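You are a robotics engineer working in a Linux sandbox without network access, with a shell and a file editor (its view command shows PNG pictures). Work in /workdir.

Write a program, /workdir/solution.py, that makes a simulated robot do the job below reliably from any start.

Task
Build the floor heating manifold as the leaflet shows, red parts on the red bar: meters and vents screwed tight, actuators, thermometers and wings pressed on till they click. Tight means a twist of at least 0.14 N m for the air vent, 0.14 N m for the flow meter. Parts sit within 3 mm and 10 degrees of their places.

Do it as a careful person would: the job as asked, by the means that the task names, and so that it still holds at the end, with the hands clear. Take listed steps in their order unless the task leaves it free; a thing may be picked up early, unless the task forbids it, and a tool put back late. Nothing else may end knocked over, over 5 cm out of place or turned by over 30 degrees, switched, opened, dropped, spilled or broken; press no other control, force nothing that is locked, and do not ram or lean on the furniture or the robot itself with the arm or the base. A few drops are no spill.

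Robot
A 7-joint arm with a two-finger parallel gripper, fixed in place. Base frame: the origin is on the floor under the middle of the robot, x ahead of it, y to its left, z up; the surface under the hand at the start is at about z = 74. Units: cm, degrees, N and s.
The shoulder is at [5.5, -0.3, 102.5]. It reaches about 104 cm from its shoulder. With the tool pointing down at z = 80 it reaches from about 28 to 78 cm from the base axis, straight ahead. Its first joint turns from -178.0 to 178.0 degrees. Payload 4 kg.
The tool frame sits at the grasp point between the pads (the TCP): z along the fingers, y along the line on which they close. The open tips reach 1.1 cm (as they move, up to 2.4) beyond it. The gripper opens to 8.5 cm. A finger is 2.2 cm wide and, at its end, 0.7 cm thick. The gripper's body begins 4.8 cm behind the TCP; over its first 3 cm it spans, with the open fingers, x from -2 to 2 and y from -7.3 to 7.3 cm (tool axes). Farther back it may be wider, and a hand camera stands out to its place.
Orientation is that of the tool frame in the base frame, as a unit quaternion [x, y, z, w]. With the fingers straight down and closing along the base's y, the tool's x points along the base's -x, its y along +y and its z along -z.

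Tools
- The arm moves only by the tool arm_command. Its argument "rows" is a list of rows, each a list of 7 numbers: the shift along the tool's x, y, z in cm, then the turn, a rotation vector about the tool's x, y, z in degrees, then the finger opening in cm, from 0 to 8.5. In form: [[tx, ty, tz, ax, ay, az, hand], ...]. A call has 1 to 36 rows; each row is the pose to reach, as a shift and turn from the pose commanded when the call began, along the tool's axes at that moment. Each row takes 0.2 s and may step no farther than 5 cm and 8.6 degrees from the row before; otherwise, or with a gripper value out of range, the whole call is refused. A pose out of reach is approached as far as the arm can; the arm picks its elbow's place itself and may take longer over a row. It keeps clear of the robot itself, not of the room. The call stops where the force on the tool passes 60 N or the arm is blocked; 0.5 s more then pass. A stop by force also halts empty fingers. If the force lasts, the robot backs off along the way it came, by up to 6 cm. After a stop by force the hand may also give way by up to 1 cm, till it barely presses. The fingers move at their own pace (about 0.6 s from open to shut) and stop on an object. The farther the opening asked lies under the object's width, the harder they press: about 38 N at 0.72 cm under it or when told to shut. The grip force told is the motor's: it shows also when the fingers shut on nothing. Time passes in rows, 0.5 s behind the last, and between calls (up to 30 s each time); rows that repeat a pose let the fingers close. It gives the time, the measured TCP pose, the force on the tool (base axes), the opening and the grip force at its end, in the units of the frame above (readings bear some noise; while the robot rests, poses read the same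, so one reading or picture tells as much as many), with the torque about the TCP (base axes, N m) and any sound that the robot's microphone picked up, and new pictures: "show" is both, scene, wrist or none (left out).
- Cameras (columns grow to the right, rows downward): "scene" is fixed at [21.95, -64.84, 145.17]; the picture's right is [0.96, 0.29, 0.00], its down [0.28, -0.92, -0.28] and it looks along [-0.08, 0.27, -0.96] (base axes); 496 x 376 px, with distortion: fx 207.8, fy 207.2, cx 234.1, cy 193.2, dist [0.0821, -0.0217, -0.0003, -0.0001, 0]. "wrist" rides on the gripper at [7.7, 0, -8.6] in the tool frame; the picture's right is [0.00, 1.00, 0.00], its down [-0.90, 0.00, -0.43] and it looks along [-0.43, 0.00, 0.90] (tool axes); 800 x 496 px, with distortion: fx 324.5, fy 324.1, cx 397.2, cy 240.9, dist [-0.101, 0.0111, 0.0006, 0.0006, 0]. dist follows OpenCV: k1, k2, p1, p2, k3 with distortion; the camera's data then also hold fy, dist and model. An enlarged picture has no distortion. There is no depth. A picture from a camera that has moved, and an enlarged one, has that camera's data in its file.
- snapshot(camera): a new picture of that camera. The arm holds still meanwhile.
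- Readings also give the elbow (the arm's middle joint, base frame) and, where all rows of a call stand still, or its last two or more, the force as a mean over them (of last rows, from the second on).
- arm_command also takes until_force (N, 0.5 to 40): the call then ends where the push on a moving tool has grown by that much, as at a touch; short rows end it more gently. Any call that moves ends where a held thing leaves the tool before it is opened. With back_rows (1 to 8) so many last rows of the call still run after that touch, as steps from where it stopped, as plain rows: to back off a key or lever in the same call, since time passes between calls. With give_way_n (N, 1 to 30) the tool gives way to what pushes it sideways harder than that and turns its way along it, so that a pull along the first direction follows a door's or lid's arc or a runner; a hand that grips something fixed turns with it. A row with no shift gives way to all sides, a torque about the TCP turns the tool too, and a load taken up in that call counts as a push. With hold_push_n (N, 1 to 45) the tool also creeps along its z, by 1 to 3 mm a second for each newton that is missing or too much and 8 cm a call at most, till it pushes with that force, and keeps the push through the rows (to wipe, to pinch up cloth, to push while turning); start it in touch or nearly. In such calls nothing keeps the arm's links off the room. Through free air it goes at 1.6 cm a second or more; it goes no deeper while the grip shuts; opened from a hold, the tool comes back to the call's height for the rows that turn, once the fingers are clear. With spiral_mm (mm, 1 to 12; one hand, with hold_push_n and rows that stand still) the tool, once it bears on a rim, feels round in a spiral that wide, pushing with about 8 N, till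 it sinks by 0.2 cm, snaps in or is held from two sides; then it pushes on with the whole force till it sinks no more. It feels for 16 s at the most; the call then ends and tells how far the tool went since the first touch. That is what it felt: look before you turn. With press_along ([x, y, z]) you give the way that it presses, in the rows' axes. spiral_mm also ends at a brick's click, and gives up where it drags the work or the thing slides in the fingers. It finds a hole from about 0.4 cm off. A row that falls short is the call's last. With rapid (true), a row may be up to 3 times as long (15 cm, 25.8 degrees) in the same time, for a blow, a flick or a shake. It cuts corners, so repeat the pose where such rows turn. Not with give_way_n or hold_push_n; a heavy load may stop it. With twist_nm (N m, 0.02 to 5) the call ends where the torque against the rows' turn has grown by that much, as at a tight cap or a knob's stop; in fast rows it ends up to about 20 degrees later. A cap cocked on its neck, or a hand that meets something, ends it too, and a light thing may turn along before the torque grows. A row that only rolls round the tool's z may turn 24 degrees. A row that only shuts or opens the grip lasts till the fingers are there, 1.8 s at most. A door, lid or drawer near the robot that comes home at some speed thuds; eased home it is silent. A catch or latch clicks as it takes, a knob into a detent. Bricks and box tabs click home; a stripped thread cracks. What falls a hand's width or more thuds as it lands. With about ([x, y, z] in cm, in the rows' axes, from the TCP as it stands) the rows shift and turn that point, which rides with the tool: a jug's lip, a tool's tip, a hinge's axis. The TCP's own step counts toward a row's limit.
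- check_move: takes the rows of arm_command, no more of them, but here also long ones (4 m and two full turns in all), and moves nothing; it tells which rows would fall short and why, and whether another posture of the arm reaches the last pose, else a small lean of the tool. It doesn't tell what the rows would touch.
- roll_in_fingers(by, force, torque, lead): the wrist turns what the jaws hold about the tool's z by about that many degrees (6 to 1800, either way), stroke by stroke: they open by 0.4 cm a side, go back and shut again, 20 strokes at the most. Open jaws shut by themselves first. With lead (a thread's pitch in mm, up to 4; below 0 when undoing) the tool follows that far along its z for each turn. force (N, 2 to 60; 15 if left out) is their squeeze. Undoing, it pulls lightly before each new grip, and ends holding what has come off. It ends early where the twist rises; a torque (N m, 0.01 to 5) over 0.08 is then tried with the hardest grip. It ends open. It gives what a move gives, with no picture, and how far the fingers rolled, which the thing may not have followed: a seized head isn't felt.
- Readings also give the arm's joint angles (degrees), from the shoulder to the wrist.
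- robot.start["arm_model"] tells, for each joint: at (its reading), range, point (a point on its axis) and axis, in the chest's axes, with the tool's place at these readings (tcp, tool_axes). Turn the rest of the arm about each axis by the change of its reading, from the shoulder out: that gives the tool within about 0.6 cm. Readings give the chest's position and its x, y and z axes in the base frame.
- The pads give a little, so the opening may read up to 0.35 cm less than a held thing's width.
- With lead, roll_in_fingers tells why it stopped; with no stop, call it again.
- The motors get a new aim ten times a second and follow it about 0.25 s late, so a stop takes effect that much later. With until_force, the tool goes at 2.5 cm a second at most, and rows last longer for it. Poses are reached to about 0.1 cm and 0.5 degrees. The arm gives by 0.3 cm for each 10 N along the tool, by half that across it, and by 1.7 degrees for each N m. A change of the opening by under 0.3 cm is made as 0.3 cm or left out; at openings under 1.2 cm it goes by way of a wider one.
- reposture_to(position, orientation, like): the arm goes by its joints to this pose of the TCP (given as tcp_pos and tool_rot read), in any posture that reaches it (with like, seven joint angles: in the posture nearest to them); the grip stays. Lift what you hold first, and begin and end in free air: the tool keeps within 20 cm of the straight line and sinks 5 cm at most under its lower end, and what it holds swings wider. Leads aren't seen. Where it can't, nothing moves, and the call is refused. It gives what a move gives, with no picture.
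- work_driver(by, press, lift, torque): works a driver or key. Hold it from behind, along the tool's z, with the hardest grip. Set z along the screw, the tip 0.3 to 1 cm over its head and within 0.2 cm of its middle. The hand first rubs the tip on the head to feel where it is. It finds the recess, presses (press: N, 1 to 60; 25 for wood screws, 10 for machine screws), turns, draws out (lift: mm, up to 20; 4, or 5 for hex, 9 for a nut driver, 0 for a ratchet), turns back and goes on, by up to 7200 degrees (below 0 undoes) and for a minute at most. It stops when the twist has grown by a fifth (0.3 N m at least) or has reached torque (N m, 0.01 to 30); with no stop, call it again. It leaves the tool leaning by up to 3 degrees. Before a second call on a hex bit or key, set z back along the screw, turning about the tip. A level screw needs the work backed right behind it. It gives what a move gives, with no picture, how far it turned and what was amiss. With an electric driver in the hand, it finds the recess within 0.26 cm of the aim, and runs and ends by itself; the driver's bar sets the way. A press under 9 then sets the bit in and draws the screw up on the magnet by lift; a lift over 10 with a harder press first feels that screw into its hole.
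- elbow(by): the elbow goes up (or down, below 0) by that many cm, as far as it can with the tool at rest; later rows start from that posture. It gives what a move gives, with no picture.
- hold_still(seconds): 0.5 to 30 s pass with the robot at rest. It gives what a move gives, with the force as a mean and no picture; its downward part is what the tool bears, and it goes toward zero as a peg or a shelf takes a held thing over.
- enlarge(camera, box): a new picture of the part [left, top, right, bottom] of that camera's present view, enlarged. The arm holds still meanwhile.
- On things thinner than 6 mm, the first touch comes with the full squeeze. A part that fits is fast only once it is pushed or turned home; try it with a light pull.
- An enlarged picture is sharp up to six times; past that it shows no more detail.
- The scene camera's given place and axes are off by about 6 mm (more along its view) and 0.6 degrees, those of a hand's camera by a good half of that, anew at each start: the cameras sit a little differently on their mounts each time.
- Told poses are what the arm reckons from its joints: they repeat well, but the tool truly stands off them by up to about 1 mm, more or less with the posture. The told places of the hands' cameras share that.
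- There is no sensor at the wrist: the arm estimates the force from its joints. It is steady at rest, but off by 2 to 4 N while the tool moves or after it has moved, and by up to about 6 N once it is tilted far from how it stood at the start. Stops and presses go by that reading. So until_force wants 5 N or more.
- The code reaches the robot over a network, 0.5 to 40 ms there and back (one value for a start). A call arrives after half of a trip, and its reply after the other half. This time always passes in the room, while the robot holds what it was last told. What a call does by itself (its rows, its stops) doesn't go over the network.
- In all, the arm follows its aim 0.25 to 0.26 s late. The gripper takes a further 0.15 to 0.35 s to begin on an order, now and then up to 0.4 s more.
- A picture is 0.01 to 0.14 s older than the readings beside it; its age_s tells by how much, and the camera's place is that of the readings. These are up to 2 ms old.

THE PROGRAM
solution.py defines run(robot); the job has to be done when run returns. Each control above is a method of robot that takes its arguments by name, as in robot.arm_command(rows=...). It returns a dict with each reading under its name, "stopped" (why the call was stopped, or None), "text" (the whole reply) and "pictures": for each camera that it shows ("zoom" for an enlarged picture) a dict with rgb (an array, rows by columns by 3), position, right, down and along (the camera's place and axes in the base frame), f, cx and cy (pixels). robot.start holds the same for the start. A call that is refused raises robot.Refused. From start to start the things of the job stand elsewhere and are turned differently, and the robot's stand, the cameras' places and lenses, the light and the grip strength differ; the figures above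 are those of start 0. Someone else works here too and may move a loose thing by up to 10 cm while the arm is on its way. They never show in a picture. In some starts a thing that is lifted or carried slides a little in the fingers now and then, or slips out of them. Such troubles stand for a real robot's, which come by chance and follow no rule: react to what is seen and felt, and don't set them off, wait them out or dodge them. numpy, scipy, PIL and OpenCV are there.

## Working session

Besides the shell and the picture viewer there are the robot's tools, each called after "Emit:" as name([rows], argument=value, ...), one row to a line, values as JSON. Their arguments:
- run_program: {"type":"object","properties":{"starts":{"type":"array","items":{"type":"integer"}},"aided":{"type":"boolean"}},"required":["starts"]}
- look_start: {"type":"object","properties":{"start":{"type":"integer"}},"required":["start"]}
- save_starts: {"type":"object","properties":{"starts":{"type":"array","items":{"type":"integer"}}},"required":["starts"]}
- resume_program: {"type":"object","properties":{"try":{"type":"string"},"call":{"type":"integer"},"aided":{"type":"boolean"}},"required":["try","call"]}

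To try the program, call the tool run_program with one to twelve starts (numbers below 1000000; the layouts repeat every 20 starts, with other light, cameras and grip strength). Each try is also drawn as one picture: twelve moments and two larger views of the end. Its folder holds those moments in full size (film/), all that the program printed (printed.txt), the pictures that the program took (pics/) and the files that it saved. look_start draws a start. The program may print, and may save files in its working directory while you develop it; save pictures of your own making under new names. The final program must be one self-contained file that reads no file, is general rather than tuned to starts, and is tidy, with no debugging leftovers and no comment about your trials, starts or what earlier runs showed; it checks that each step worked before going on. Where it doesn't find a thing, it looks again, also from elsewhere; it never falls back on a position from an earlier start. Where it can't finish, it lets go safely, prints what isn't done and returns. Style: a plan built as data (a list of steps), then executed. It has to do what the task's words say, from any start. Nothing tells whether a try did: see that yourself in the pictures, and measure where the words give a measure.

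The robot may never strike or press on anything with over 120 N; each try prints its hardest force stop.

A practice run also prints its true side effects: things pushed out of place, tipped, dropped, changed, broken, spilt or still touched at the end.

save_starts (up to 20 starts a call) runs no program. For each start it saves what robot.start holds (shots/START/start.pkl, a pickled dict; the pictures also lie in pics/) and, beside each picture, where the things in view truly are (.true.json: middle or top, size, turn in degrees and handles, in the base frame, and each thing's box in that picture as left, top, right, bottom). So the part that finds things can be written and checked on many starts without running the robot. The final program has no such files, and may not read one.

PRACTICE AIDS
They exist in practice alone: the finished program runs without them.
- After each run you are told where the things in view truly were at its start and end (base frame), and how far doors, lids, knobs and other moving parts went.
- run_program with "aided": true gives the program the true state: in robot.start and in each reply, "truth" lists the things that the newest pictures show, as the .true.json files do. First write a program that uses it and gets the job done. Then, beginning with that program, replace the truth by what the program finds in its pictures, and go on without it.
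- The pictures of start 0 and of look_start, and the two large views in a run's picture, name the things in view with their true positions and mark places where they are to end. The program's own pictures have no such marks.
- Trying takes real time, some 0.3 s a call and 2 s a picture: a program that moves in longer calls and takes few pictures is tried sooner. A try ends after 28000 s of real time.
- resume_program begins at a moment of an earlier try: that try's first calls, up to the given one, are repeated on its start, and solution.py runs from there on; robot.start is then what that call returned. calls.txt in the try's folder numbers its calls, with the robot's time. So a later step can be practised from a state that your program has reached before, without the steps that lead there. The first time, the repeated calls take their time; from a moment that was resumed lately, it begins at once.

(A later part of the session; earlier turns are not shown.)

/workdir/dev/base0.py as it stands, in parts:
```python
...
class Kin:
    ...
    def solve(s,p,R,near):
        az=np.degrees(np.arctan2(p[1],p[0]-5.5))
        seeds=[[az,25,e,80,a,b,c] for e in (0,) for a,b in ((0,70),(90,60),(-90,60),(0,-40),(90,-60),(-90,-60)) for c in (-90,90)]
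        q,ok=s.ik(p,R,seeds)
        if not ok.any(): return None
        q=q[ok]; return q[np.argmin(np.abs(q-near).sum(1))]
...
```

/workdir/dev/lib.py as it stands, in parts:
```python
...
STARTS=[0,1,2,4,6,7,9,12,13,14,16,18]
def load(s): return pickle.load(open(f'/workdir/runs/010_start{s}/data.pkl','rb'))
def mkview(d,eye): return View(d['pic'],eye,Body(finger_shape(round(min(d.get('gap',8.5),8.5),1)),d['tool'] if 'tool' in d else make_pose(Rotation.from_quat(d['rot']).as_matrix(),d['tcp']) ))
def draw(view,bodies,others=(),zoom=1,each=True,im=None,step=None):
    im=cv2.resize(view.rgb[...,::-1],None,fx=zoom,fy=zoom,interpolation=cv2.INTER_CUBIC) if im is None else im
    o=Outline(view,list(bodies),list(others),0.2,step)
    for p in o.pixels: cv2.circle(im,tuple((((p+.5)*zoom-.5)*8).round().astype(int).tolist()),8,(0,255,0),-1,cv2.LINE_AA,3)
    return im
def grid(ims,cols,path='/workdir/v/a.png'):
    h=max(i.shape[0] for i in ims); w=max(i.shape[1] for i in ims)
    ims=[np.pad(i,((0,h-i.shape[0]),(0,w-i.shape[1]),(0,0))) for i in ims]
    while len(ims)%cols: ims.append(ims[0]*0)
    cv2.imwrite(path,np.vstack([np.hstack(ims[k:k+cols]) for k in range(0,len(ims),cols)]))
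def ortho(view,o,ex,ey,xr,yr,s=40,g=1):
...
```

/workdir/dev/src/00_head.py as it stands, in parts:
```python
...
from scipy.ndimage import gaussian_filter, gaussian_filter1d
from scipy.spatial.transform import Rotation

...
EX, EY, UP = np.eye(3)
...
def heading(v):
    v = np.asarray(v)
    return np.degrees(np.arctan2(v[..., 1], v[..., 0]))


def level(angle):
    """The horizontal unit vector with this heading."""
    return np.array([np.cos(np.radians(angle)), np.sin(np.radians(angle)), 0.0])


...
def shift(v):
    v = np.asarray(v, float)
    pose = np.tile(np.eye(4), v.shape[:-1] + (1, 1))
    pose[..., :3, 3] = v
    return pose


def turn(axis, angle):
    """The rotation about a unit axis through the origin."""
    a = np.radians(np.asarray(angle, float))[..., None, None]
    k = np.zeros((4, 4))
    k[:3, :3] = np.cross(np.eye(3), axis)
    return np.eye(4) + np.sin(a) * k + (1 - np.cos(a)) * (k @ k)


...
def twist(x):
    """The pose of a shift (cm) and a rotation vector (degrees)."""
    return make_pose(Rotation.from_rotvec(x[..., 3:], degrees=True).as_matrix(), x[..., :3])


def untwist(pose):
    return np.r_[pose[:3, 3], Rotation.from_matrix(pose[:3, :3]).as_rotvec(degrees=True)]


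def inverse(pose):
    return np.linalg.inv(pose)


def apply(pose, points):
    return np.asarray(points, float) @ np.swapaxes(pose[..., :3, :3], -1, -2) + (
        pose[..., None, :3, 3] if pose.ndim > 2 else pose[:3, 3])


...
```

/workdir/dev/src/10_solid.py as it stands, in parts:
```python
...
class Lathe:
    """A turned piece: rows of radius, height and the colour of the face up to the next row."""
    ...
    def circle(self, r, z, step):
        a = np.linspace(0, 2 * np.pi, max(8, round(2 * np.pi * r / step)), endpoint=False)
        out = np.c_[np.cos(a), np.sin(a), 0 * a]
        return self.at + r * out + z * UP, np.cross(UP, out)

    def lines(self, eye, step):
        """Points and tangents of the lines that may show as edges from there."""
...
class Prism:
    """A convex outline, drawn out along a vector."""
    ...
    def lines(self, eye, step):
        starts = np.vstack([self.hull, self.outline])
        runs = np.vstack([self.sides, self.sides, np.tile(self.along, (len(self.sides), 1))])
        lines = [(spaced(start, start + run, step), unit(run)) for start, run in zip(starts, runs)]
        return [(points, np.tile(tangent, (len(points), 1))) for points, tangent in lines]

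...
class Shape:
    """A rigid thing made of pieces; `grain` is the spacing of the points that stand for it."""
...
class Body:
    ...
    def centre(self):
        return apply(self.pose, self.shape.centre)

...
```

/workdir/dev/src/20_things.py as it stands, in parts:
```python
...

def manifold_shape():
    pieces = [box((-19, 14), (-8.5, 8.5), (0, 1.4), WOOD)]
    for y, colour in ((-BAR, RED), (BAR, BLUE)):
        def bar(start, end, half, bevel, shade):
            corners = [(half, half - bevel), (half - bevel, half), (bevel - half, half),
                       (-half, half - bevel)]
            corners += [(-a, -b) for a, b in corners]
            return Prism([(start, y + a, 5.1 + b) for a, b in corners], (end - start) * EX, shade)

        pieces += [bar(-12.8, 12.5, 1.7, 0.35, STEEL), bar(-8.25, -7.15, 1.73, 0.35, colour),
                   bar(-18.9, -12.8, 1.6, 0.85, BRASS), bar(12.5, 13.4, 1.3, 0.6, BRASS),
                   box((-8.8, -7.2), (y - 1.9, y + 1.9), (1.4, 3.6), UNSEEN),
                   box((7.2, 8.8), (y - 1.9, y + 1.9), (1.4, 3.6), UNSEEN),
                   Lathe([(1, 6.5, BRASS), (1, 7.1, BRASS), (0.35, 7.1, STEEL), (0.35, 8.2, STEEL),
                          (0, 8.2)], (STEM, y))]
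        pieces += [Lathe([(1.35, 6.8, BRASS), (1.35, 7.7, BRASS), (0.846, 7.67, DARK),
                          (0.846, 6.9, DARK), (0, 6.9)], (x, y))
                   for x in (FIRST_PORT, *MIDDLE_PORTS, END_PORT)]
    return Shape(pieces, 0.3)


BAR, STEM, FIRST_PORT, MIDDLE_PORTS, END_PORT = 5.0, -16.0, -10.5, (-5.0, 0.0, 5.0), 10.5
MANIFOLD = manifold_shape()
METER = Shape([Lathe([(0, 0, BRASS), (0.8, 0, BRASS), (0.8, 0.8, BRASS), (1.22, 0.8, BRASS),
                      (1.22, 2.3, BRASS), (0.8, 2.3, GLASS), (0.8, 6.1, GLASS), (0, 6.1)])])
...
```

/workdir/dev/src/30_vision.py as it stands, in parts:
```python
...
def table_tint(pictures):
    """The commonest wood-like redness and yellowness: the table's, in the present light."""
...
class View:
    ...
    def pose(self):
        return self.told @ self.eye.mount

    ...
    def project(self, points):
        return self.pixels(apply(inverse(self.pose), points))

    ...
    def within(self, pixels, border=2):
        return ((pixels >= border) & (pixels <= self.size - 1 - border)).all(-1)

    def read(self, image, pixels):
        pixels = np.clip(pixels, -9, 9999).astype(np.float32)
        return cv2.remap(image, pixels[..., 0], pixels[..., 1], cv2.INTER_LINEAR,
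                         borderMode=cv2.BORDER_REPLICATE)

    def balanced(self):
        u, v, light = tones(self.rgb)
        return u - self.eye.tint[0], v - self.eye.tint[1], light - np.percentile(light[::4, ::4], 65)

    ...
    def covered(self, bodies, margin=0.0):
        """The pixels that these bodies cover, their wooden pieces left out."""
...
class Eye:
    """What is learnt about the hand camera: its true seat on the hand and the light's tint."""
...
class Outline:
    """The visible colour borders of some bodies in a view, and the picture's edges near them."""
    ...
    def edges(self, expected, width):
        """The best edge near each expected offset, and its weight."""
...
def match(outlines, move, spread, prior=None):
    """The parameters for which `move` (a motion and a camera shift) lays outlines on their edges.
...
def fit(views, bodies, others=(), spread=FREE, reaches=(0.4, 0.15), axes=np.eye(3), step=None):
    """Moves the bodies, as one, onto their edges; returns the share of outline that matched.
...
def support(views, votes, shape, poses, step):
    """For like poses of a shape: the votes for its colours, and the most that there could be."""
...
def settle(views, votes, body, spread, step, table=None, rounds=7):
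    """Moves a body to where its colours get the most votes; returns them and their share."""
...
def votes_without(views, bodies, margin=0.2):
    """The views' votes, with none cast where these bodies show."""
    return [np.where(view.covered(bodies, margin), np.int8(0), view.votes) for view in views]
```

View /workdir/v/a.png

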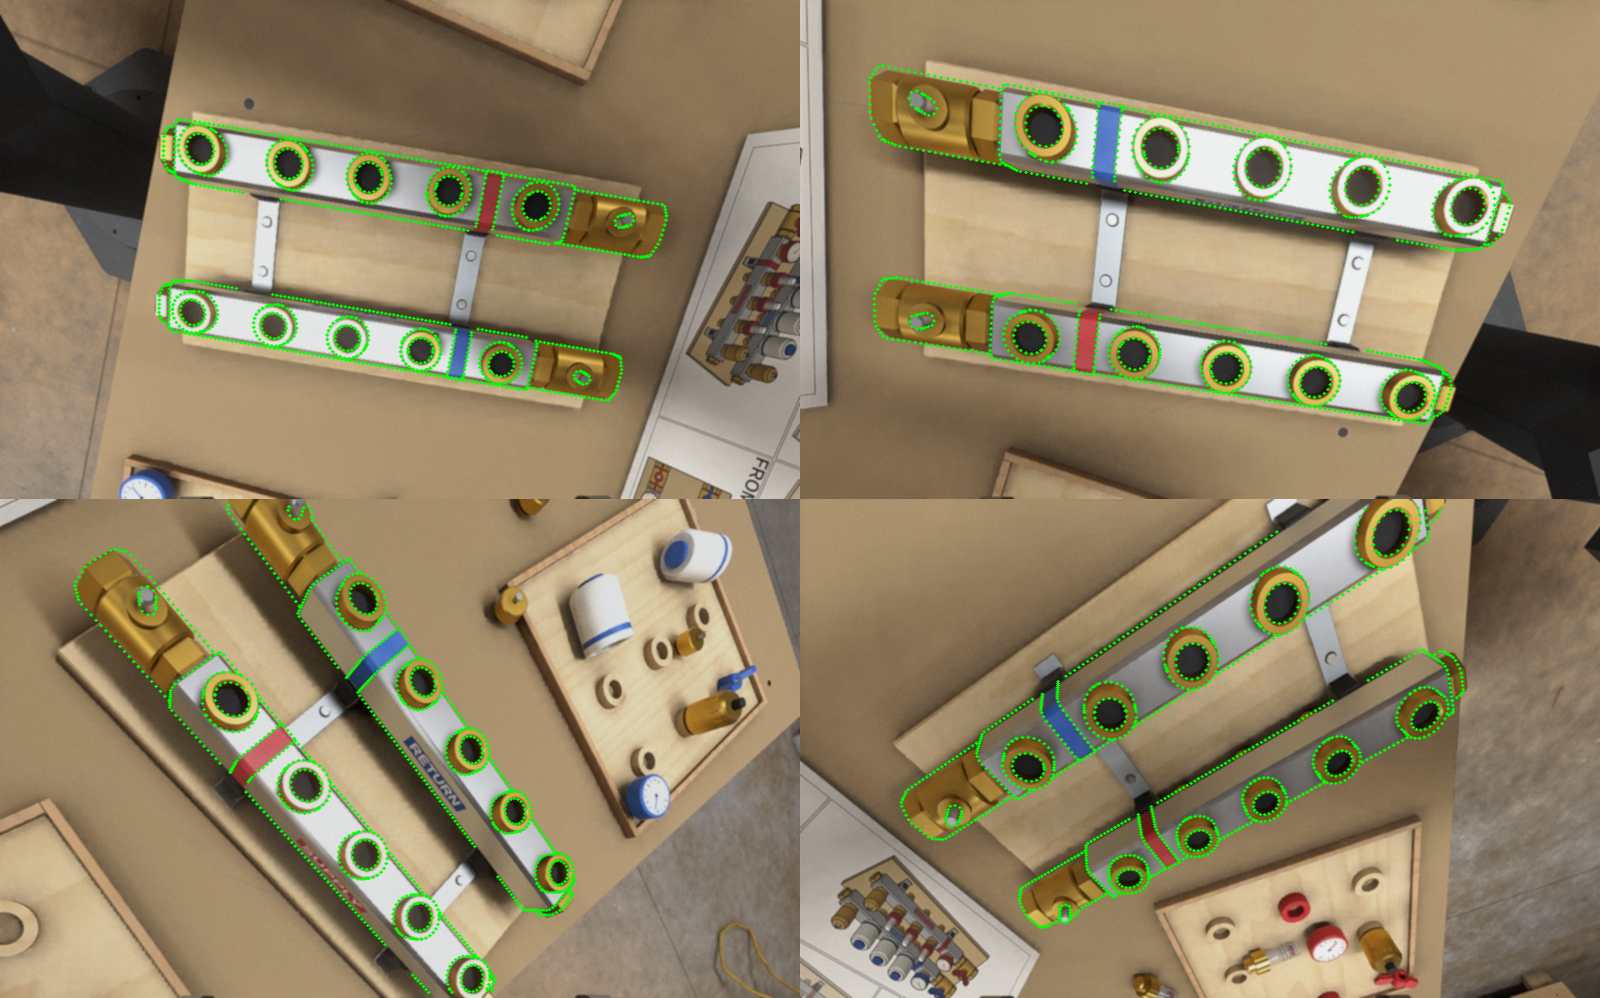

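```bash
cd /workdir; cat >> dev/src/30_vision.py <<'E'
def calibrate(views, manifold, table):
    """Finds the camera's true seat, and the manifold's pose, from several views of it."""
    eye, start = views[0].eye, manifold.pose
    marks = np.array([(x, y, 7.7) for x in (FIRST_PORT, 0, END_PORT) for y in (-BAR, BAR)])
    seen = []
    for view in views:
        alone = Body(MANIFOLD, start)
        settle([view], [view.votes], alone, [0.7, 0.7, 0.7, 0.5, 0.5, 2], 0.4)
        fit([view], [alone], spread=[1, 1, 1, 1, 1, 2], step=0.4)
        seen.append(view.project(apply(alone.pose, marks)))
    spread = np.array([2, 2, 0.15, 5, 0.5, 0.5, 0.8, 0.6, 0.6, 0.6])

    def move(x):
        frame = shift(manifold.centre)
        return frame @ twist(np.r_[x[:3], 0, 0, x[3]]) @ inverse(frame), twist(x[4:])

    def prior():
        return np.r_[0, 0, table - manifold.pose[2, 3], 0, -untwist(eye.mount)]

    def adopt(x):
        motion, seat = move(x)
        manifold.pose, eye.mount = motion @ manifold.pose, eye.mount @ seat

    def misses(x):
        motion, seat = move(x)
        return np.concatenate([(x - prior()) / spread] + [
            (view.pixels(apply(inverse(view.pose @ seat) @ motion @ start, marks)) - pixels).ravel()
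            for view, pixels in zip(views, seen)])

    adopt(least_squares(misses, np.zeros(10), loss="soft_l1").x)
    for reach in (0.25, 0.12):
        x, share = match([Outline(view, [manifold], [], reach) for view in views], move, spread, prior())
        adopt(x)
    return share


E
sed -i 's/^from scipy.spatial.transform/from scipy.optimize import least_squares\nfrom scipy.spatial.transform/' dev/src/00_head.py
cat > dev/tune.py <<'E'
exec(open('/workdir/dev/lib.py').read())
from scipy.spatial import cKDTree
def cands(shape,pose,view,step=None):
    eye=apply(inverse(pose),view.origin)
    return apply(pose,np.vstack([l for p in shape.pieces for l,_ in p.lines(eye,step or shape.grain)]))
def tune(build,P,obs,reaches=(0.3,0.2,0.12,0.1),sig=0.15,step=None,verbose=True):
    """obs: dict(views, pose, spread(6), others, cal(bool), colour)"""
    names=list(P); P0=dict(P)
    for reach in reaches:
        H=np.eye(len(names))/sig**2; g=np.array([P0[k]-P[k] for k in names])/sig**2; back=[]; cache={}; shares=[]
        for ob in obs:
            c=ob.get('colour')
            if c not in cache: cache[c]=(build(P,c),[build({**P,k:P[k]+1e-4},c) for k in names])
            S,Sk=cache[c]; b=Body(S,ob['pose']); fr=shift(b.centre); sp=np.r_[ob['spread'],[.5,.5,.8,.6,.6,.6] if ob.get('cal') else [1e-5]*6]
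            def move(x): return fr@twist(x[:6])@inverse(fr),twist(x[6:])
            outs=[Outline(v,[b],ob.get('others',[]),reach,step) for v in ob['views']]; outs=[o for o in outs if len(o.points)]
            if not outs: continue
            pr=np.zeros(12)
            if ob.get('z') is not None: pr[2]=ob['z']-b.pose[2,3]
            if ob.get('cal'): pr[6:]=-untwist(ob['views'][0].eye.mount)
            x,sh=match(outs,move,sp,pr); shares.append(sh); A=[];B=[];r=[];w=[]
            for o in outs:
                now=o.misses(*move(x)); noise=np.hypot(.5,.012*o.scale); wd=np.maximum(.45*o.offsets[-1],2*noise)
                want,sure=o.edges(now,wd[:,None]); r.append(want-now); w.append(0.2*sure/noise**2/(1+((want-now)/(.7*wd))**2)**2)
                B.append(np.array([o.misses(*move(x+1e-3*e))-now for e in np.eye(12)]).T/1e-3); a=[]
                for s in Sk:
                    q=cands(s,b.pose,o.view,step); d,i=cKDTree(q).query(o.points)
                    a.append(((o.view.project(q[i])-o.pixels)*o.normals).sum(1)/1e-4*(d<5e-4))
                A.append(np.array(a).T)
            A,B,r,w=np.vstack(A),np.vstack(B),np.concatenate(r),np.concatenate(w)
            Hb=B.T@(B*w[:,None])+np.diag(sp**-2.); C=A.T@(B*w[:,None]); gb=B.T@(w*r)+(pr-x)/sp**2; K=np.linalg.solve(Hb,C.T)
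            H+=A.T@(A*w[:,None])-C@K; g+=A.T@(w*r)-K.T@gb; back.append((ob,move,x,Hb,C,gb))
            back[-1]=(ob,fr,x,Hb,C,gb)
        d=np.linalg.solve(H,g)
        for ob,fr,x,Hb,C,gb in back:
            x=x+np.linalg.solve(Hb,gb-C.T@d); ob['pose']=fr@twist(x[:6])@inverse(fr)@ob['pose']
            if ob.get('cal'): e=ob['views'][0].eye; e.mount=e.mount@twist(x[6:])
        for k,dk in zip(names,d): P[k]+=dk
        sd=np.sqrt(np.diag(np.linalg.inv(H)))
    if verbose: print(' '.join('%s=%.3f(%d)'%(k,P[k],s*1000) for k,s in zip(names,sd)),'| share %.2f'%np.mean(shares),len(shares))
    return P
E
cat > dev/t1.py <<'E'
exec(open('/workdir/dev/tune.py').read())
cal={}; obs=[]
for s in STARTS:
    D=load(s); t0=time.time(); eye=Eye(np.eye(4),table_tint([d['pic'] for d in D['data'] if d['tag'][0] in('pan','cal')]))
    M=[t for t in D['truth'] if t['name']=='heating manifold'][0]
    man=Body(MANIFOLD,shift([*M['centre'][:2],74])@turn(UP,M['yaw'])@shift([2.5,0,0])); p0=man.pose.copy()
    views=[mkview(d,eye) for d in D['data'] if d['tag'][0]=='cal']
    sh=calibrate(views,man,74)
    print(s,'%.2f'%sh,untwist(inverse(p0)@man.pose)[[0,1,2,5]],untwist(eye.mount),'%.1fs'%(time.time()-t0))
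    cal[s]=(eye.mount,eye.tint,man.pose); obs.append(dict(views=views,pose=man.pose,spread=[1,1,.02,1e-3,1e-3,2],cal=True,z=74))
pickle.dump(cal,open('/workdir/dev/cal.pkl','wb'))
def build(p,c):
    pieces = [box((-19, 14), (-8.5, 8.5), (0, 1.4), WOOD)]
    for y, colour in ((-BAR, RED), (BAR, BLUE)):
        def bar(start, end, half, bevel, shade):
            corners = [(half, half - bevel), (half - bevel, half), (bevel - half, half), (-half, half - bevel)]
            corners += [(-a, -b) for a, b in corners]
            return Prism([(start, y + a, p['zc'] + b) for a, b in corners], (end - start) * EX, shade)
        def hexa(start,end,r): return Prism([(start,y+r*np.cos(a),p['zc']+r*np.sin(a)) for a in np.radians(np.arange(0,360,60))],(end-start)*EX,BRASS)
        pieces += [bar(p['x0'], p['x1'], p['h'], p['bev'], STEEL), bar(p['b0'], p['b1'], p['hb'], p['bev'], colour),
                   hexa(p['v0'], p['x0'], p['hv']), hexa(p['x1'], p['e1'], p['he']),
                   box((-8.8, -7.2), (y - 1.9, y + 1.9), (1.4, 3.6), UNSEEN), box((7.2, 8.8), (y - 1.9, y + 1.9), (1.4, 3.6), UNSEEN),
                   Lathe([(1, 6.5, BRASS), (1, p['s0'], BRASS), (p['sr'], p['s0'], STEEL), (p['sr'], p['s1'], STEEL), (0, p['s1'])], (p['sx'], y))]
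        pieces += [Lathe([(p['R'], p['zc']+p['h'], BRASS), (p['R'], p['zR'], BRASS), (p['r']+.1,p['zr']+.1,BRASS), (p['r'], p['zr'], DARK), (p['r'], 6.9, DARK), (0, 6.9)], (x, y)) for x in (FIRST_PORT, *MIDDLE_PORTS, END_PORT)]
    return Shape(pieces, 0.3)
if len(sys.argv)>1:
  P=tune(build,dict(zc=5.3,x0=-12.8,x1=12.5,h=1.55,bev=.3,b0=-8.25,b1=-7.15,hb=1.6,v0=-18.9,hv=1.7,e1=13.3,he=1.4,s0=7.1,sr=.35,s1=8.2,sx=-16,R=1.35,zR=7.65,r=.846,zr=7.65),obs[::2],reaches=(.3,.3,.2,.15,.12),step=0.4)
  grid([draw(v,[Body(build(P,0),obs[4]['pose'])],zoom=2)[200:800,300:1300] for v in obs[4]['views'][1:3]],2)
E
time python3 dev/t1.py 1
```

```text
0 0.70 [-0.04  0.07 -0.13 -0.13] [ 0.03 -0.13  0.16  0.21  0.04  0.08] 1.4s
1 0.69 [ 0.05  0.05 -0.03 -0.57] [ 0.41 -0.55  0.02 -0.18 -0.36  0.61] 1.3s
2 0.68 [-0.05 -0.04 -0.02  0.18] [ 0.15 -0.08 -0.65 -0.02  0.24 -0.28] 1.3s
4 0.69 [-0.12 -0.1  -0.05  0.1 ] [-0.01  0.25 -0.89 -0.04  0.1  -0.28] 1.3s
6 0.71 [-0.04 -0.01 -0.02 -0.28] [ 0.34  0.23 -1.31 -0.27 -0.47  0.53] 1.3s
7 0.66 [0.09 0.13 0.   0.13] [ 0.1   0.02 -0.25 -0.14 -0.08 -0.01] 1.5s
9 0.72 [ 0.07 -0.09 -0.01 -0.31] [ 0.23 -0.06  0.35 -0.3   0.16 -0.01] 1.5s
12 0.67 [0.22 0.06 0.19 0.65] [ 0.18 -0.24  0.05 -0.1  -0.03 -0.28] 1.6s
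13 0.67 [-0.05  0.25  0.06  1.  ] [ 0.19 -0.81 -0.98 -0.63 -0.33 -1.08] 1.6s
14 0.72 [-0.06 -0.05 -0.05 -0.32] [ 0.47 -0.1  -0.97 -0.48 -0.09 -0.21] 1.5s
16 0.65 [ 0.15 -0.03 -0.07 -0.  ] [ 0.03 -0.36 -0.17 -0.37 -0.52 -0.32] 1.5s
18 0.67 [ 0.06 -0.23  0.01 -1.33] [-0.06  0.24 -0.27  0.32 -0.48  0.89] 1.6s
zc=5.178(8) x0=-12.754(5) x1=12.424(5) h=1.601(1) bev=0.326(4) b0=-8.244(4) b1=-7.154(4) hb=1.630(3) v0=-18.884(6) hv=1.641(2) e1=13.563(8) he=1.390(8) s0=7.157(20) sr=0.388(4) s1=8.039(22) sx=-15.999(7) R=1.329(1) zR=7.675(9) r=0.850(1) zr=7.656(9) | share 0.90 6
real	0m53.781s
user	0m53.004s
sys	0m0.457s
```

View /workdir/v/a.png

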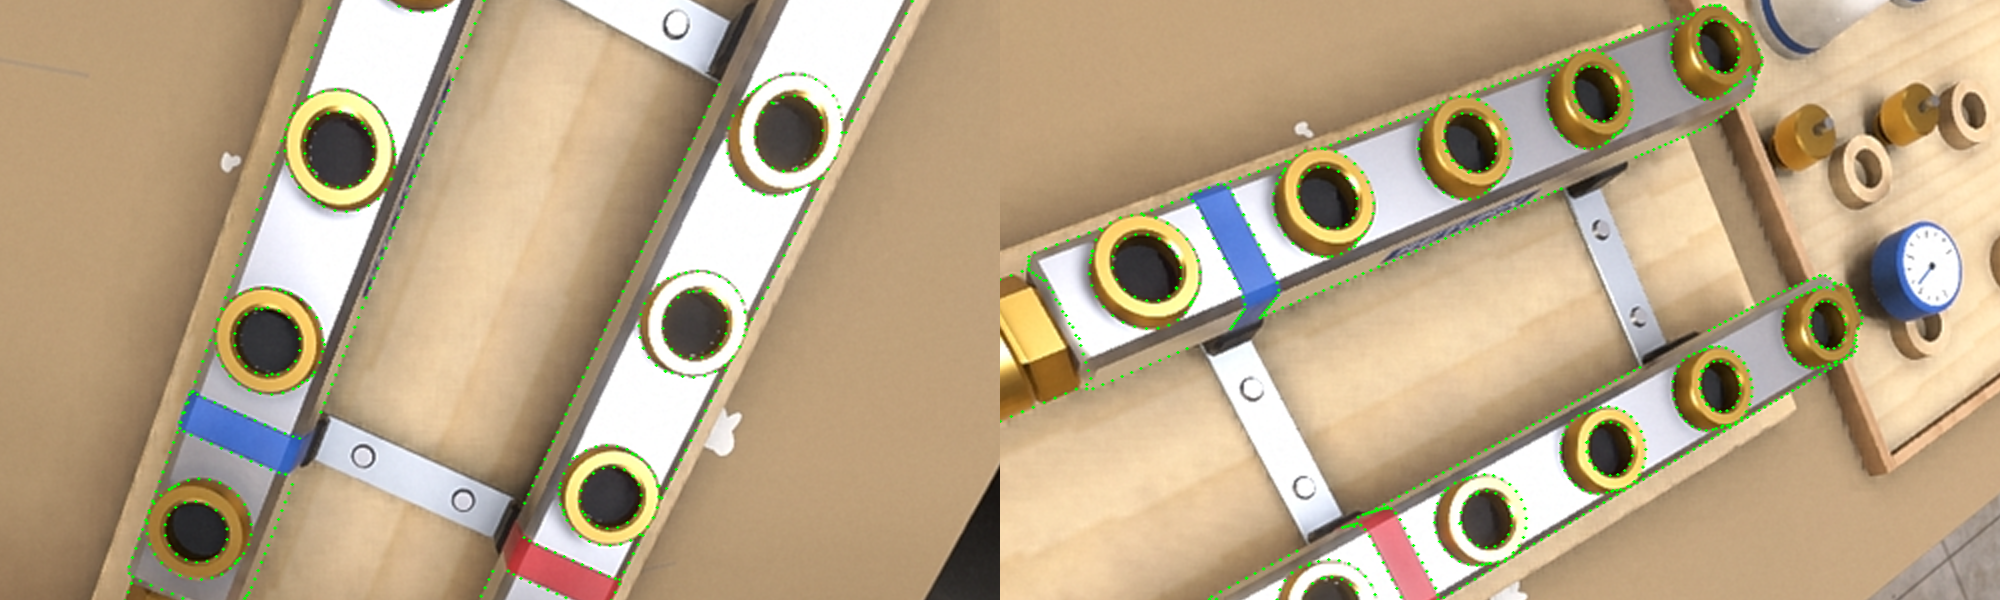

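```bash
cd /workdir; python3 - <<'E'
p='/workdir/dev/src/20_things.py'; s=open(p).read()
a=s.index('def manifold_shape'); b=s.index('BAR, STEM,')
s=s[:a]+'''def manifold_shape():
    def square(half):
        corners = [(half, half - 0.33), (half - 0.33, half), (0.33 - half, half), (-half, half - 0.33)]
        return corners + [(-a, -b) for a, b in corners]

    def hexagon(radius):
        return [radius * level(angle)[:2] for angle in range(0, 360, 60)]

    pieces = [box((-19, 14), (-8.5, 8.5), (0, 1.4), WOOD)]
    for y, colour in ((-BAR, RED), (BAR, BLUE)):
        lengths = [(-12.75, 12.42, square(1.6), STEEL), (-8.25, -7.15, square(1.63), colour),
                   (-18.9, -12.75, hexagon(1.65), BRASS), (12.42, 13.55, hexagon(1.4), BRASS)]
        pieces += [Prism([(start, y + a, 5.19 + b) for a, b in section], (end - start) * EX, shade)
                   for start, end, section, shade in lengths]
        pieces += [box((x - 0.9, x + 0.9), (y - 1.9, y + 1.9), (1.4, 3.7), UNSEEN) for x in (-8, 8)]
        pieces += [Lathe([(1.33, 6.8, BRASS), (1.33, 7.68, BRASS), (0.95, 7.76, BRASS),
                          (0.85, 7.66, DARK), (0.85, 6.9, DARK), (0, 6.9)], (x, y))
                   for x in (FIRST_PORT, *MIDDLE_PORTS, END_PORT)]
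        pieces.append(Lathe([(1, 6.5, BRASS), (1, 7.15, BRASS), (0.39, 7.15, STEEL),
                             (0.39, 8.05, STEEL), (0.28, 8.2, STEEL), (0, 8.2)], (STEM, y)))
    return Shape(pieces, 0.3)


'''+s[b:]
open(p,'w').write(s)
E
cat > dev/t1.py <<'E'
exec(open('/workdir/dev/tune.py').read())
cal={}
for s in STARTS:
    D=load(s); M=[t for t in D['truth'] if t['name']=='heating manifold'][0]
    for pan in (0,1):
        eye=Eye(np.eye(4),table_tint([d['pic'] for d in D['data'] if d['tag'][0] in('pan','cal')]))
        man=Body(MANIFOLD,shift([*M['centre'][:2],74])@turn(UP,M['yaw'])@shift([2.5,0,0])); p0=man.pose.copy()
        views=[mkview(d,eye) for d in D['data'] if d['tag'][0]=='cal' or (pan and d['tag'][0]=='pan')]
        views=[v for v in views if v.within(v.project(man.centre),40) and not v.covered([v.fingers])[tuple(v.project(man.centre).astype(int)[::-1])]]
        sh=calibrate(views,man,74)
        print(s,len(views),'%.2f'%sh,untwist(inverse(p0)@man.pose@shift([0,0,0]))[[0,1,2,5]],untwist(eye.mount),end=' ' if not pan else '\n')
    cal[s]=(eye.mount,eye.tint,man.pose)
pickle.dump(cal,open('/workdir/dev/cal.pkl','wb'))
E
python3 dev/t1.py
cat >> dev/lib.py <<'E'
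def calibrated(s):
    D=load(s); m,t,p=pickle.load(open('/workdir/dev/cal.pkl','rb'))[s]; eye=Eye(m,t)
    return D,eye,Body(MANIFOLD,p),[(d['tag'],mkview(d,eye)) for d in D['data']]
E
python3 - <<'E'
exec(open('/workdir/dev/lib.py').read())
D,eye,man,V=calibrated(9)
a=[v for t,v in V if t[0]=='survey' and t[1]==1][0]; b=[v for t,v in V if t[0]=='survey' and t[1]==-1][0]
grid([ortho(a,np.array([0,0,75.5]),EX,EY,(38,74),(0,36),26),ortho(b,np.array([0,0,75.5]),EX,EY,(38,74),(-64,-28),26)],2)
print([(t['name'],t['centre']) for t in D['truth']][:3])
E
```

```text
0 4 0.91 [-0.05  0.09 -0.1   0.78] [-0.03 -0.08  0.18  0.3   0.45 -0.78] 0 7 0.90 [-0.05  0.07 -0.08  0.28] [ 0.02 -0.2   0.12  0.03  0.23 -0.34]
1 4 0.93 [ 0.06  0.06 -0.05 -0.14] [ 0.32 -0.49  0.1   0.01 -0.11  0.27] 1 7 0.93 [ 0.07  0.08 -0.06  0.28] [ 0.21 -0.53  0.09 -0.06  0.18 -0.06]
2 4 0.93 [-0.04  0.   -0.03  0.56] [ 0.06 -0.12 -0.62  0.    0.49 -0.54] 2 7 0.93 [-0.05 -0.03 -0.03 -0.13] [ 0.01 -0.14 -0.63 -0.04  0.39  0.15]
4 4 0.95 [-0.13 -0.1  -0.04 -0.05] [-0.01  0.25 -0.89 -0.05  0.06 -0.14] 4 7 0.94 [-0.14 -0.1  -0.04 -0.26] [-0.09  0.13 -0.93 -0.27  0.13  0.09]
6 4 0.92 [-0.01 -0.02  0.01 -0.76] [ 0.22  0.15 -1.25 -0.32 -0.36  1.06] 6 7 0.92 [-0.    0.03  0.02  0.15] [ 0.16  0.09 -1.27 -0.42  0.01  0.19]
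7 4 0.90 [ 0.09  0.1  -0.02  0.04] [ 0.    0.02 -0.15 -0.06  0.02  0.21] 7 7 0.88 [ 0.09  0.1  -0.01  0.07] [-0.03  0.07 -0.14  0.02  0.09  0.2 ]
9 4 0.94 [ 0.07 -0.09  0.   -0.33] [ 0.24 -0.02  0.4  -0.18  0.13  0.01] 9 7 0.94 [ 0.06 -0.09  0.02 -0.26] [ 0.24  0.02  0.4  -0.13  0.14 -0.06]
12 4 0.90 [0.22 0.08 0.18 0.8 ] [ 0.15 -0.19  0.14  0.06  0.06 -0.38] 12 7 0.90 [0.23 0.05 0.16 0.5 ] [ 0.14 -0.02  0.21  0.37 -0.02 -0.09]
13 4 0.84 [-0.08  0.26  0.06  1.36] [ 0.04 -0.72 -0.92 -0.34  0.03 -1.35] 13 7 0.84 [-0.08  0.19  0.06 -0.03] [-0.   -0.62 -0.89 -0.14 -0.27  0.  ]
14 4 0.94 [-0.05 -0.06 -0.   -0.3 ] [ 0.39 -0.03 -0.93 -0.34  0.1  -0.19] 14 7 0.93 [-0.05 -0.04  0.01  0.04] [ 0.34 -0.07 -0.94 -0.41  0.28 -0.5 ]
16 4 0.89 [ 0.14 -0.05 -0.03 -0.1 ] [-0.08 -0.24 -0.1  -0.12 -0.33 -0.2 ] 16 7 0.88 [ 0.14 -0.06 -0.02 -0.09] [ 0.   -0.2  -0.09 -0.06 -0.47 -0.24]
18 4 0.87 [ 0.07 -0.23  0.02 -1.35] [-0.33  0.09 -0.21  0.1   0.01  0.96] 18 7 0.86 [ 0.08 -0.17  0.03 -0.45] [-0.21  0.13 -0.22  0.15  0.07  0.01]
[('heating manifold', [54.6, -13.5, 78.1]), ('locking ring', [59.1, 14.3, 75.2]), ('valve insert', [44.6, -56.1, 76.0])]
```

View /workdir/v/a.png

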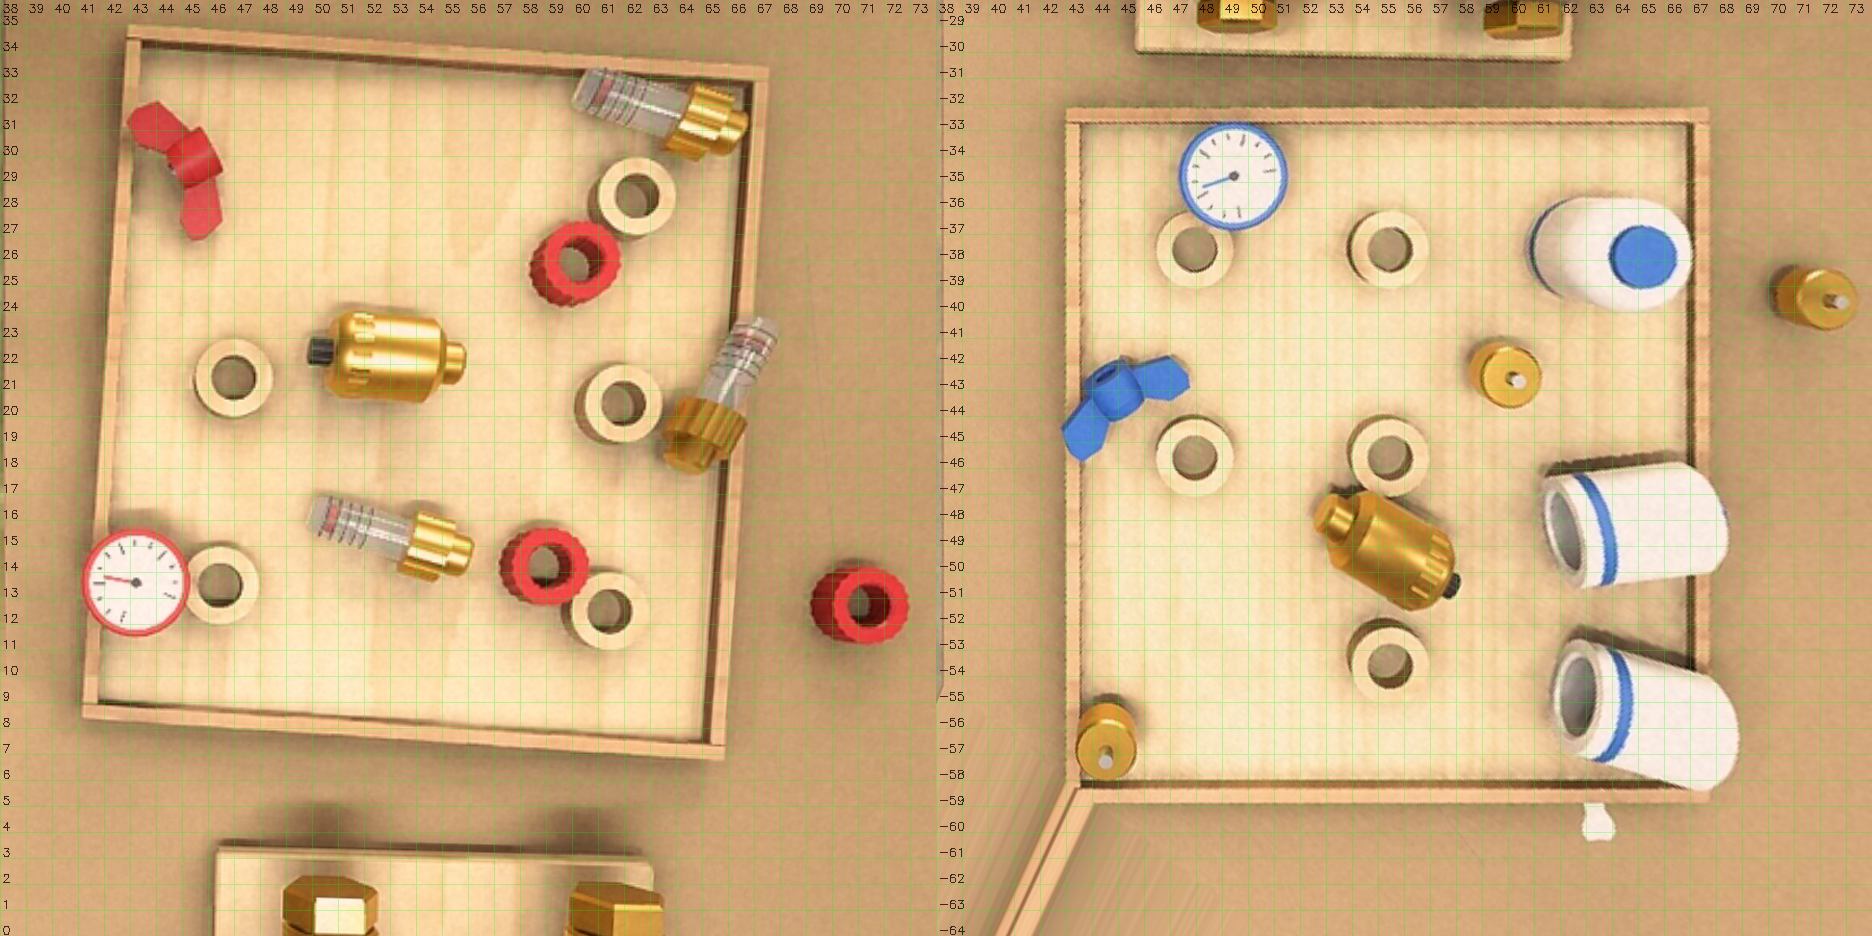

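```bash
cd /workdir; python3 - <<'E'
p='/workdir/dev/src/20_things.py'; s=open(p).read()
s=s.replace('''BAR, STEM,''','''def tray_shape(holders):
    x, y = TRAY_HALF
    rims = [box(*spans, (0, TRAY_RIM), WOOD) for side in (1, -1)
            for spans in (((side * (x - RIM_WIDTH), side * x), (-y, y)),
                          ((-x, x), (side * (y - RIM_WIDTH), side * y)))]
    rings = [Lathe([(1.5, TRAY_FLOOR, WOOD), (1.5, 1.4, WOOD), (0.87, 1.4, WOOD), (0.87, TRAY_FLOOR)], at)
             for at in holders]
    return Shape([box((-x, x), (-y, y), (0, TRAY_FLOOR), WOOD)] + rims + rings)


TRAY_HALF, TRAY_FLOOR, TRAY_RIM, RIM_WIDTH = np.array([12.35, 13.35]), 0.6, 1.5, 0.5
HOLDERS = {RED: [(7.5, -8), (7.5, 0), (7.5, 8), (-7.5, -8), (-7.5, 0)],
           BLUE: [(0, -8), (0, 0), (0, 8), (-7.5, 0), (-7.5, 8)]}
TRAY = {colour: tray_shape(holders) for colour, holders in HOLDERS.items()}
LEAFLET = Shape([Prism([(-7, -20, 0), (7, -20, 0), (0, -20, 26.6)], 40 * EY, WHITE)], 1.0)
BAR, STEM,''')
open(p,'w').write(s)
E
cat > dev/src/35_search.py <<'E'
def ground_grid(centre, half, step, height):
    ticks = np.arange(-half, half + step / 2, step)
    x, y = np.meshgrid(centre[0] + ticks, centre[1] + ticks, indexing="ij")
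    return np.stack([x, y, np.full_like(x, height)], -1)


def ground_map(views, images, grid):
    """The mean of what the views' images show at the grid's points; zeros count as unseen."""
    total, count = np.zeros((2, *grid.shape[:2]))
    for view, image in zip(views, images):
        pixels = view.project(grid)
        value = view.read(image.astype(np.float32), pixels) * view.within(pixels)
        total, count = total + value, count + (value != 0)
    return total / np.maximum(count, 1), count


def coloured_places(views, votes, colour, grid, least=-40):
    """The grid's points at which the views show this colour."""
    mean, count = ground_map(views, [ballot[colour] for ballot in votes], grid)
    return grid[(mean > least) & (count > 0)]


def scan(views, votes, shape, attitudes, places, step, keep, apart):
    """The best-supported poses among all attitudes at all places, unlike each other."""
    if not len(places):
        return []
    scores = np.array([support(views, votes, shape, shift(places) @ attitude, step)[0]
                       for attitude in attitudes])
    centres = places + np.array([apply(attitude, shape.centre) for attitude in attitudes])[:, None]
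    bodies = []
    while len(bodies) < keep and scores.max() > 0:
        a, p = np.unravel_index(scores.argmax(), scores.shape)
        bodies.append(Body(shape, shift(places[p]) @ attitudes[a]))
        alike = np.array([np.abs(other - attitudes[a])[:3, :3].max() < 0.75 for other in attitudes])
        scores[alike[:, None] & (np.linalg.norm(centres - centres[a, p], axis=-1) < apart)] = 0
    return bodies


def best_upright(views, votes, bodies, others, step):
    """Of these guesses for a thing that stands on the table, the one that fits best, and how well."""
    rated = []
    for body in bodies:
        settle(views, votes, body, [1.2 * step, 1.2 * step, 0, 0, 0, 4], step / 2)
        share = fit(views, [body], others, LEVEL, (step, step / 2), step=step)
        rated.append((share * support(views, votes, body.shape, body.pose, step / 2)[0][0], share, body))
    _, share, body = max(rated, key=lambda rating: rating[0], default=(0, 0, None))
    return body, share


def find_manifold(views, table):
    """Finds the bare manifold, going out from its blue band."""
    votes, band = [view.votes for view in views], np.array([-7.7, BAR, 6.8])
    places = coloured_places(views, votes, BLUE, ground_grid((25, 0), 80, 0.6, table + band[2]))
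    attitudes = [turn(UP, yaw) @ shift(-band) for yaw in range(0, 360, 6)]
    return best_upright(views, votes, scan(views, votes, MANIFOLD, attitudes, places, 0.8, 4, 3), [], 0.6)


def find_leaflet(views, manifold):
    """Finds the leaflet's stand, somewhere beyond the manifold."""
    votes = votes_without(views, [manifold])
    places = ground_grid(manifold.centre, 48, 3, manifold.pose[2, 3]).reshape(-1, 3)
    places = places[np.hypot(*places[:, :2].T) > np.hypot(*manifold.centre[:2]) + 8]
    attitudes = [turn(UP, yaw) for yaw in range(0, 180, 10)]
    return best_upright(views, votes, scan(views, votes, LEAFLET, attitudes, places, 3, 8, 8),
                        [manifold], 2)


def find_rag(views, others, table):
    """Points on the table that an orange cloth covers in every view."""
    images = []
    for view in views:
        u, v, _ = view.balanced()
        orange = (u > 0.3) & (v > 0.05) & (v < u + 0.1)
        images.append(np.where(view.covered([*others, view.fingers]), 0, np.where(orange, 1, -1)))
    grid = ground_grid((25, 0), 100, 1, table + 3)
    cloth = cv2.morphologyEx((ground_map(views, images, grid)[0] > 0.3).astype(np.uint8),
                             cv2.MORPH_OPEN, np.ones((3, 3)))
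    return grid[cv2.dilate(cloth, np.ones((3, 3))) > 0]


def edge_map(views, others, grid):
    """The edges on a level plane, as complex numbers with twice the angle of their normals."""
    total, count = np.zeros(grid.shape[:2], complex), np.zeros(grid.shape[:2])
    for view in views:
        pixels = view.project(grid)
        hidden = view.read(view.covered([*others, view.fingers], 0.6).astype(np.uint8), pixels)
        seen = view.within(pixels, 4) & (hidden == 0)
        image = np.log(view.read(cv2.GaussianBlur(view.rgb, (0, 0), 0.6), pixels).astype(np.float32) + 30)
        slope = (cv2.Sobel(image, -1, 0, 1) + 1j * cv2.Sobel(image, -1, 1, 0)) / 8
        edge = (slope ** 2).mean(-1)
        size = np.sqrt(np.abs(edge)) + 1e-6
        total += seen * edge / size / (size + 0.03)
        count += seen
    return total / np.maximum(count, 1)


def tray_lines(colour):
    """Points (as complex numbers) and normals of a tray's rim and of its holders' tops."""
    rim, holders = [], []
    for inset in (0, RIM_WIDTH):
        x, y = TRAY_HALF - inset
        corners = np.array([x + 1j * y, 1j * y - x, -x - 1j * y, x - 1j * y])
        rim += [(a + t * (b - a), 1j * (b - a) / abs(b - a))
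                for a, b in zip(corners, np.roll(corners, 1)) for t in np.linspace(0.03, 0.97, 25)]
    for x, y in HOLDERS[colour]:
        holders += [(x + 1j * y + radius * out, out) for radius in (0.87, 1.5)
                    for out in np.exp(2j * np.pi * np.arange(16) / 16)]
    return np.array(rim).T, np.array(holders).T


def find_tray(views, colour, others, centre, half, table):
    """Finds a tray by its rim and its holders; returns it with the strength of the match."""
    step = 0.2
    grid = ground_grid(centre, half + 20, step, table + TRAY_RIM)
    edges, corner = edge_map(views, others, grid), complex(*grid[0, 0, :2])
    blurred = gaussian_filter(edges, 2).astype(np.complex64)
    rim, holders = tray_lines(colour)

    def strength(image, lines, tries):
        spin = np.exp(1j * np.radians(tries[:, 2:]))
        at = (tries[:, :1] + 1j * tries[:, 1:2] + spin * lines[0] - corner) / step
        i, j = (np.clip(np.rint(part), 0, len(image) - 1).astype(int) for part in (at.real, at.imag))
        return (image[i, j] / (spin * lines[1]) ** 2).real.mean(1)

    guesses, coarse = [], blurred[::3, ::3]
    for yaw in range(0, 180, 3):
        spin, kernel = np.exp(1j * np.radians(yaw)), np.zeros((65, 65), np.complex64)
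        at = spin * rim[0] / (3 * step) + 32.5 * (1 + 1j)
        np.add.at(kernel, (at.real.astype(int), at.imag.astype(int)), (spin * rim[1]) ** 2)
        score = sum(cv2.filter2D(part(coarse).copy(), -1, part(kernel).copy(),
                                 borderType=cv2.BORDER_CONSTANT) for part in (np.real, np.imag))
        peaks = np.argwhere((score == cv2.dilate(score, np.ones((15, 15)))) & (score > 0.6 * score.max()))
        guesses += [(score[i, j], *grid[3 * i, 3 * j, :2], yaw) for i, j in peaks]
    rated, draws = [], np.random.default_rng(0).normal(size=(8, 60, 3))
    for _, x, y, yaw in sorted(guesses, reverse=True)[:10]:
        for guess in ([x, y, yaw + quarter] for quarter in (0, 180)):
            for draw, spread in zip(draws, np.geomspace(0.4, 0.05, len(draws))):
                tries = guess + draw * spread * [1, 1, 4]
                score = strength(edges, rim, tries) + strength(edges, holders, tries)
                guess = tries[np.argsort(-score)[:6]].mean(0)
            rated.append((strength(edges, rim, guess[None])[0] * strength(edges, holders, guess[None])[0],
                          *guess))
    score, x, y, yaw = max(rated, default=(0, 0, 0, 0))
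    return Body(TRAY[colour], shift([x, y, table]) @ turn(UP, yaw)), np.sqrt(max(score, 0))


E
cat > dev/t2.py <<'E'
exec(open('/workdir/dev/tune.py').read())
ims=[]; out={}
for s in STARTS:
    D,eye,man0,V=calibrated(s); m0=eye.mount; eye.mount=np.eye(4); pan=[v for t,v in V if t[0]=='pan']; t0=time.time()
    man,sh=find_manifold(pan,74); t1=time.time(); eye.mount=m0
    leaf,sl=find_leaflet(pan,man0); t2=time.time(); rag=find_rag(pan,[man0,leaf],74)
    print(s,'man %.2f'%sh,untwist(inverse(man0.pose)@man.pose)[[0,1,5]],'leaf %.2f'%sl,leaf.pose[:2,3],'%.0f'%heading(leaf.pose[:,0]),'rag',len(rag),end=' ')
    trays=[]
    for c,side in ((RED,1),(BLUE,-1)):
        tr,q=find_tray(pan,c,[man0,leaf],man0.centre,48,74); t3=time.time()
        tr2,q2=find_tray([v for t,v in V if t[0]=='survey' and t[1]==side],c,[man0,leaf],tr.centre,3,74); trays.append(tr2)
        print('| tray %.2f %.2f'%(q,q2),tr2.pose[:2,3],'%.1f'%heading(tr2.pose[:,0]),untwist(inverse(tr2.pose)@tr.pose)[[0,1,5]],end=' ')
    print('t %.1f %.1f %.1f'%(t1-t0,t2-t1,time.time()-t2)); out[s]=(leaf.pose,[t.pose for t in trays],rag)
    v=max(pan,key=lambda v:v.within(v.project(leaf.shape.hull@leaf.pose[:3,:3].T+leaf.pose[:3,3])).sum()-np.abs(v.project(leaf.centre)[0]-400)/1000); im=draw(v,[leaf],[man0])
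    for p in v.project(rag): cv2.circle(im,tuple(p.astype(int).tolist()),1,(255,0,0),-1)
    ims.append(cv2.resize(im[:330],None,fx=.62,fy=.62,interpolation=cv2.INTER_AREA))
grid(ims,3); pickle.dump(out,open('/workdir/dev/big.pkl','wb'))
E
python3 dev/t2.py
```

```text
0 man 0.72 [-0.16 -0.38 -0.17] leaf 0.57 [ 55.37 -56.74] 124 rag 528 | tray 0.58 0.65 [ 52.62 -18.24] -44.6 [0.09 0.03 0.16] | tray 0.54 0.64 [  7.14 -64.43] -44.8 [ 0.08 -0.   -0.02] t 3.6 0.7 1.8
1 man 0.70 [-0.48  0.32 -0.11] leaf 0.65 [83.48  7.62] -9 rag 524 | tray 0.59 0.70 [49.57 30.1 ] -3.5 [-0.01  0.   -0.09] | tray 0.54 0.64 [ 48.91 -35.76] -3.0 [ 0.05 -0.09 -0.13] t 2.9 0.9 2.2
2 man 0.64 [ 0.21 -0.46 -0.43] leaf 0.64 [ 56.03 -69.06] 144 rag 537 | tray 0.62 0.72 [ 55.47 -21.48] -44.4 [ 0.06 -0.01 -0.13] | tray 0.55 0.63 [  9.87 -67.43] -46.1 [ 0.07 -0.04  0.33] t 3.1 0.7 2.1
4 man 0.57 [-0.32  0.15  1.08] leaf 0.53 [ 66.39 -62.97] 114 rag 581 | tray 0.60 0.71 [ 60.32 -18.33] -44.9 [ 0.02  0.03 -0.12] | tray 0.49 0.61 [ 14.35 -64.31] -45.1 [ 0.    0.11 -0.09] t 3.0 0.7 2.0
6 man 0.05 [ -9.04 -43.5   16.41] leaf 0.73 [53.04 61.54] 52 rag 469 | tray 0.62 0.73 [11.36 60.13] 45.2 [-0.04 -0.02 -0.05] | tray 0.56 0.67 [57.25 14.17] 45.1 [ 0.1  -0.06 -0.14] t 2.4 0.7 2.0
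7 man 0.80 [-0.08 -0.09  0.27] leaf 0.58 [ 56.18 -62.54] 143 rag 560 | tray 0.55 0.67 [ 55.63 -14.2 ] -46.9 [ 0.03  0.01 -0.  ] | tray 0.49 0.62 [  9.37 -60.33] -41.3 [ 0.03 -0.02 -0.15] t 2.1 0.7 2.1
9 man 0.72 [-0.24  0.2   0.39] leaf 0.68 [88.05 -8.96] 171 rag 515 | tray 0.63 0.71 [54.44 20.98] -3.8 [ 0.01  0.02 -0.09] | tray 0.52 0.63 [ 55.45 -45.55] 0.2 [ 0.08 -0.   -0.18] t 2.1 0.6 1.8
12 man 0.64 [ 0.31 -0.05  0.01] leaf 0.69 [88.62  5.18] 174 rag 526 | tray 0.64 0.73 [55.31 29.32] 0.1 [ 0.07  0.12 -0.14] | tray 0.51 0.63 [ 55.28 -35.47] 0.1 [ 0.1   0.01 -0.02] t 1.9 0.6 1.9
13 man 0.71 [0.5  0.18 0.27] leaf 0.49 [86.84 10.51] 179 rag 581 | tray 0.60 0.67 [48.83 34.28] 1.0 [-0.05  0.03 -0.  ] | tray 0.59 0.68 [ 50.52 -30.61] 0.1 [-0.   -0.02 -0.37] t 2.1 0.7 2.0
14 man 0.08 [-16.8  -43.59  24.94] leaf 0.76 [58.99 58.44] 39 rag 536 | tray 0.56 0.63 [14.84 56.54] 45.1 [ 0.02  0.04 -0.13] | tray 0.55 0.64 [60.75 10.61] 45.0 [ 0.09 -0.04 -0.05] t 2.0 0.8 2.2
16 man 0.74 [ 0.32 -0.21 -0.15] leaf 0.75 [ 58.91 -65.42] 143 rag 562 | tray 0.57 0.70 [ 52.9  -25.53] -45.0 [-0.01  0.06  0.02] | tray 0.50 0.63 [  6.94 -71.47] -44.8 [0.   0.06 0.09] t 2.4 0.6 2.1
18 man 0.83 [-0.07 -0.05 -0.03] leaf 0.71 [ 65.31 -57.07] 134 rag 602 | tray 0.58 0.66 [ 63.75 -14.97] -45.1 [-0.02  0.1   0.19] | tray 0.49 0.59 [ 17.88 -60.84] -44.9 [ 0.04 -0.05  0.03] t 2.3 0.6 2.1
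```

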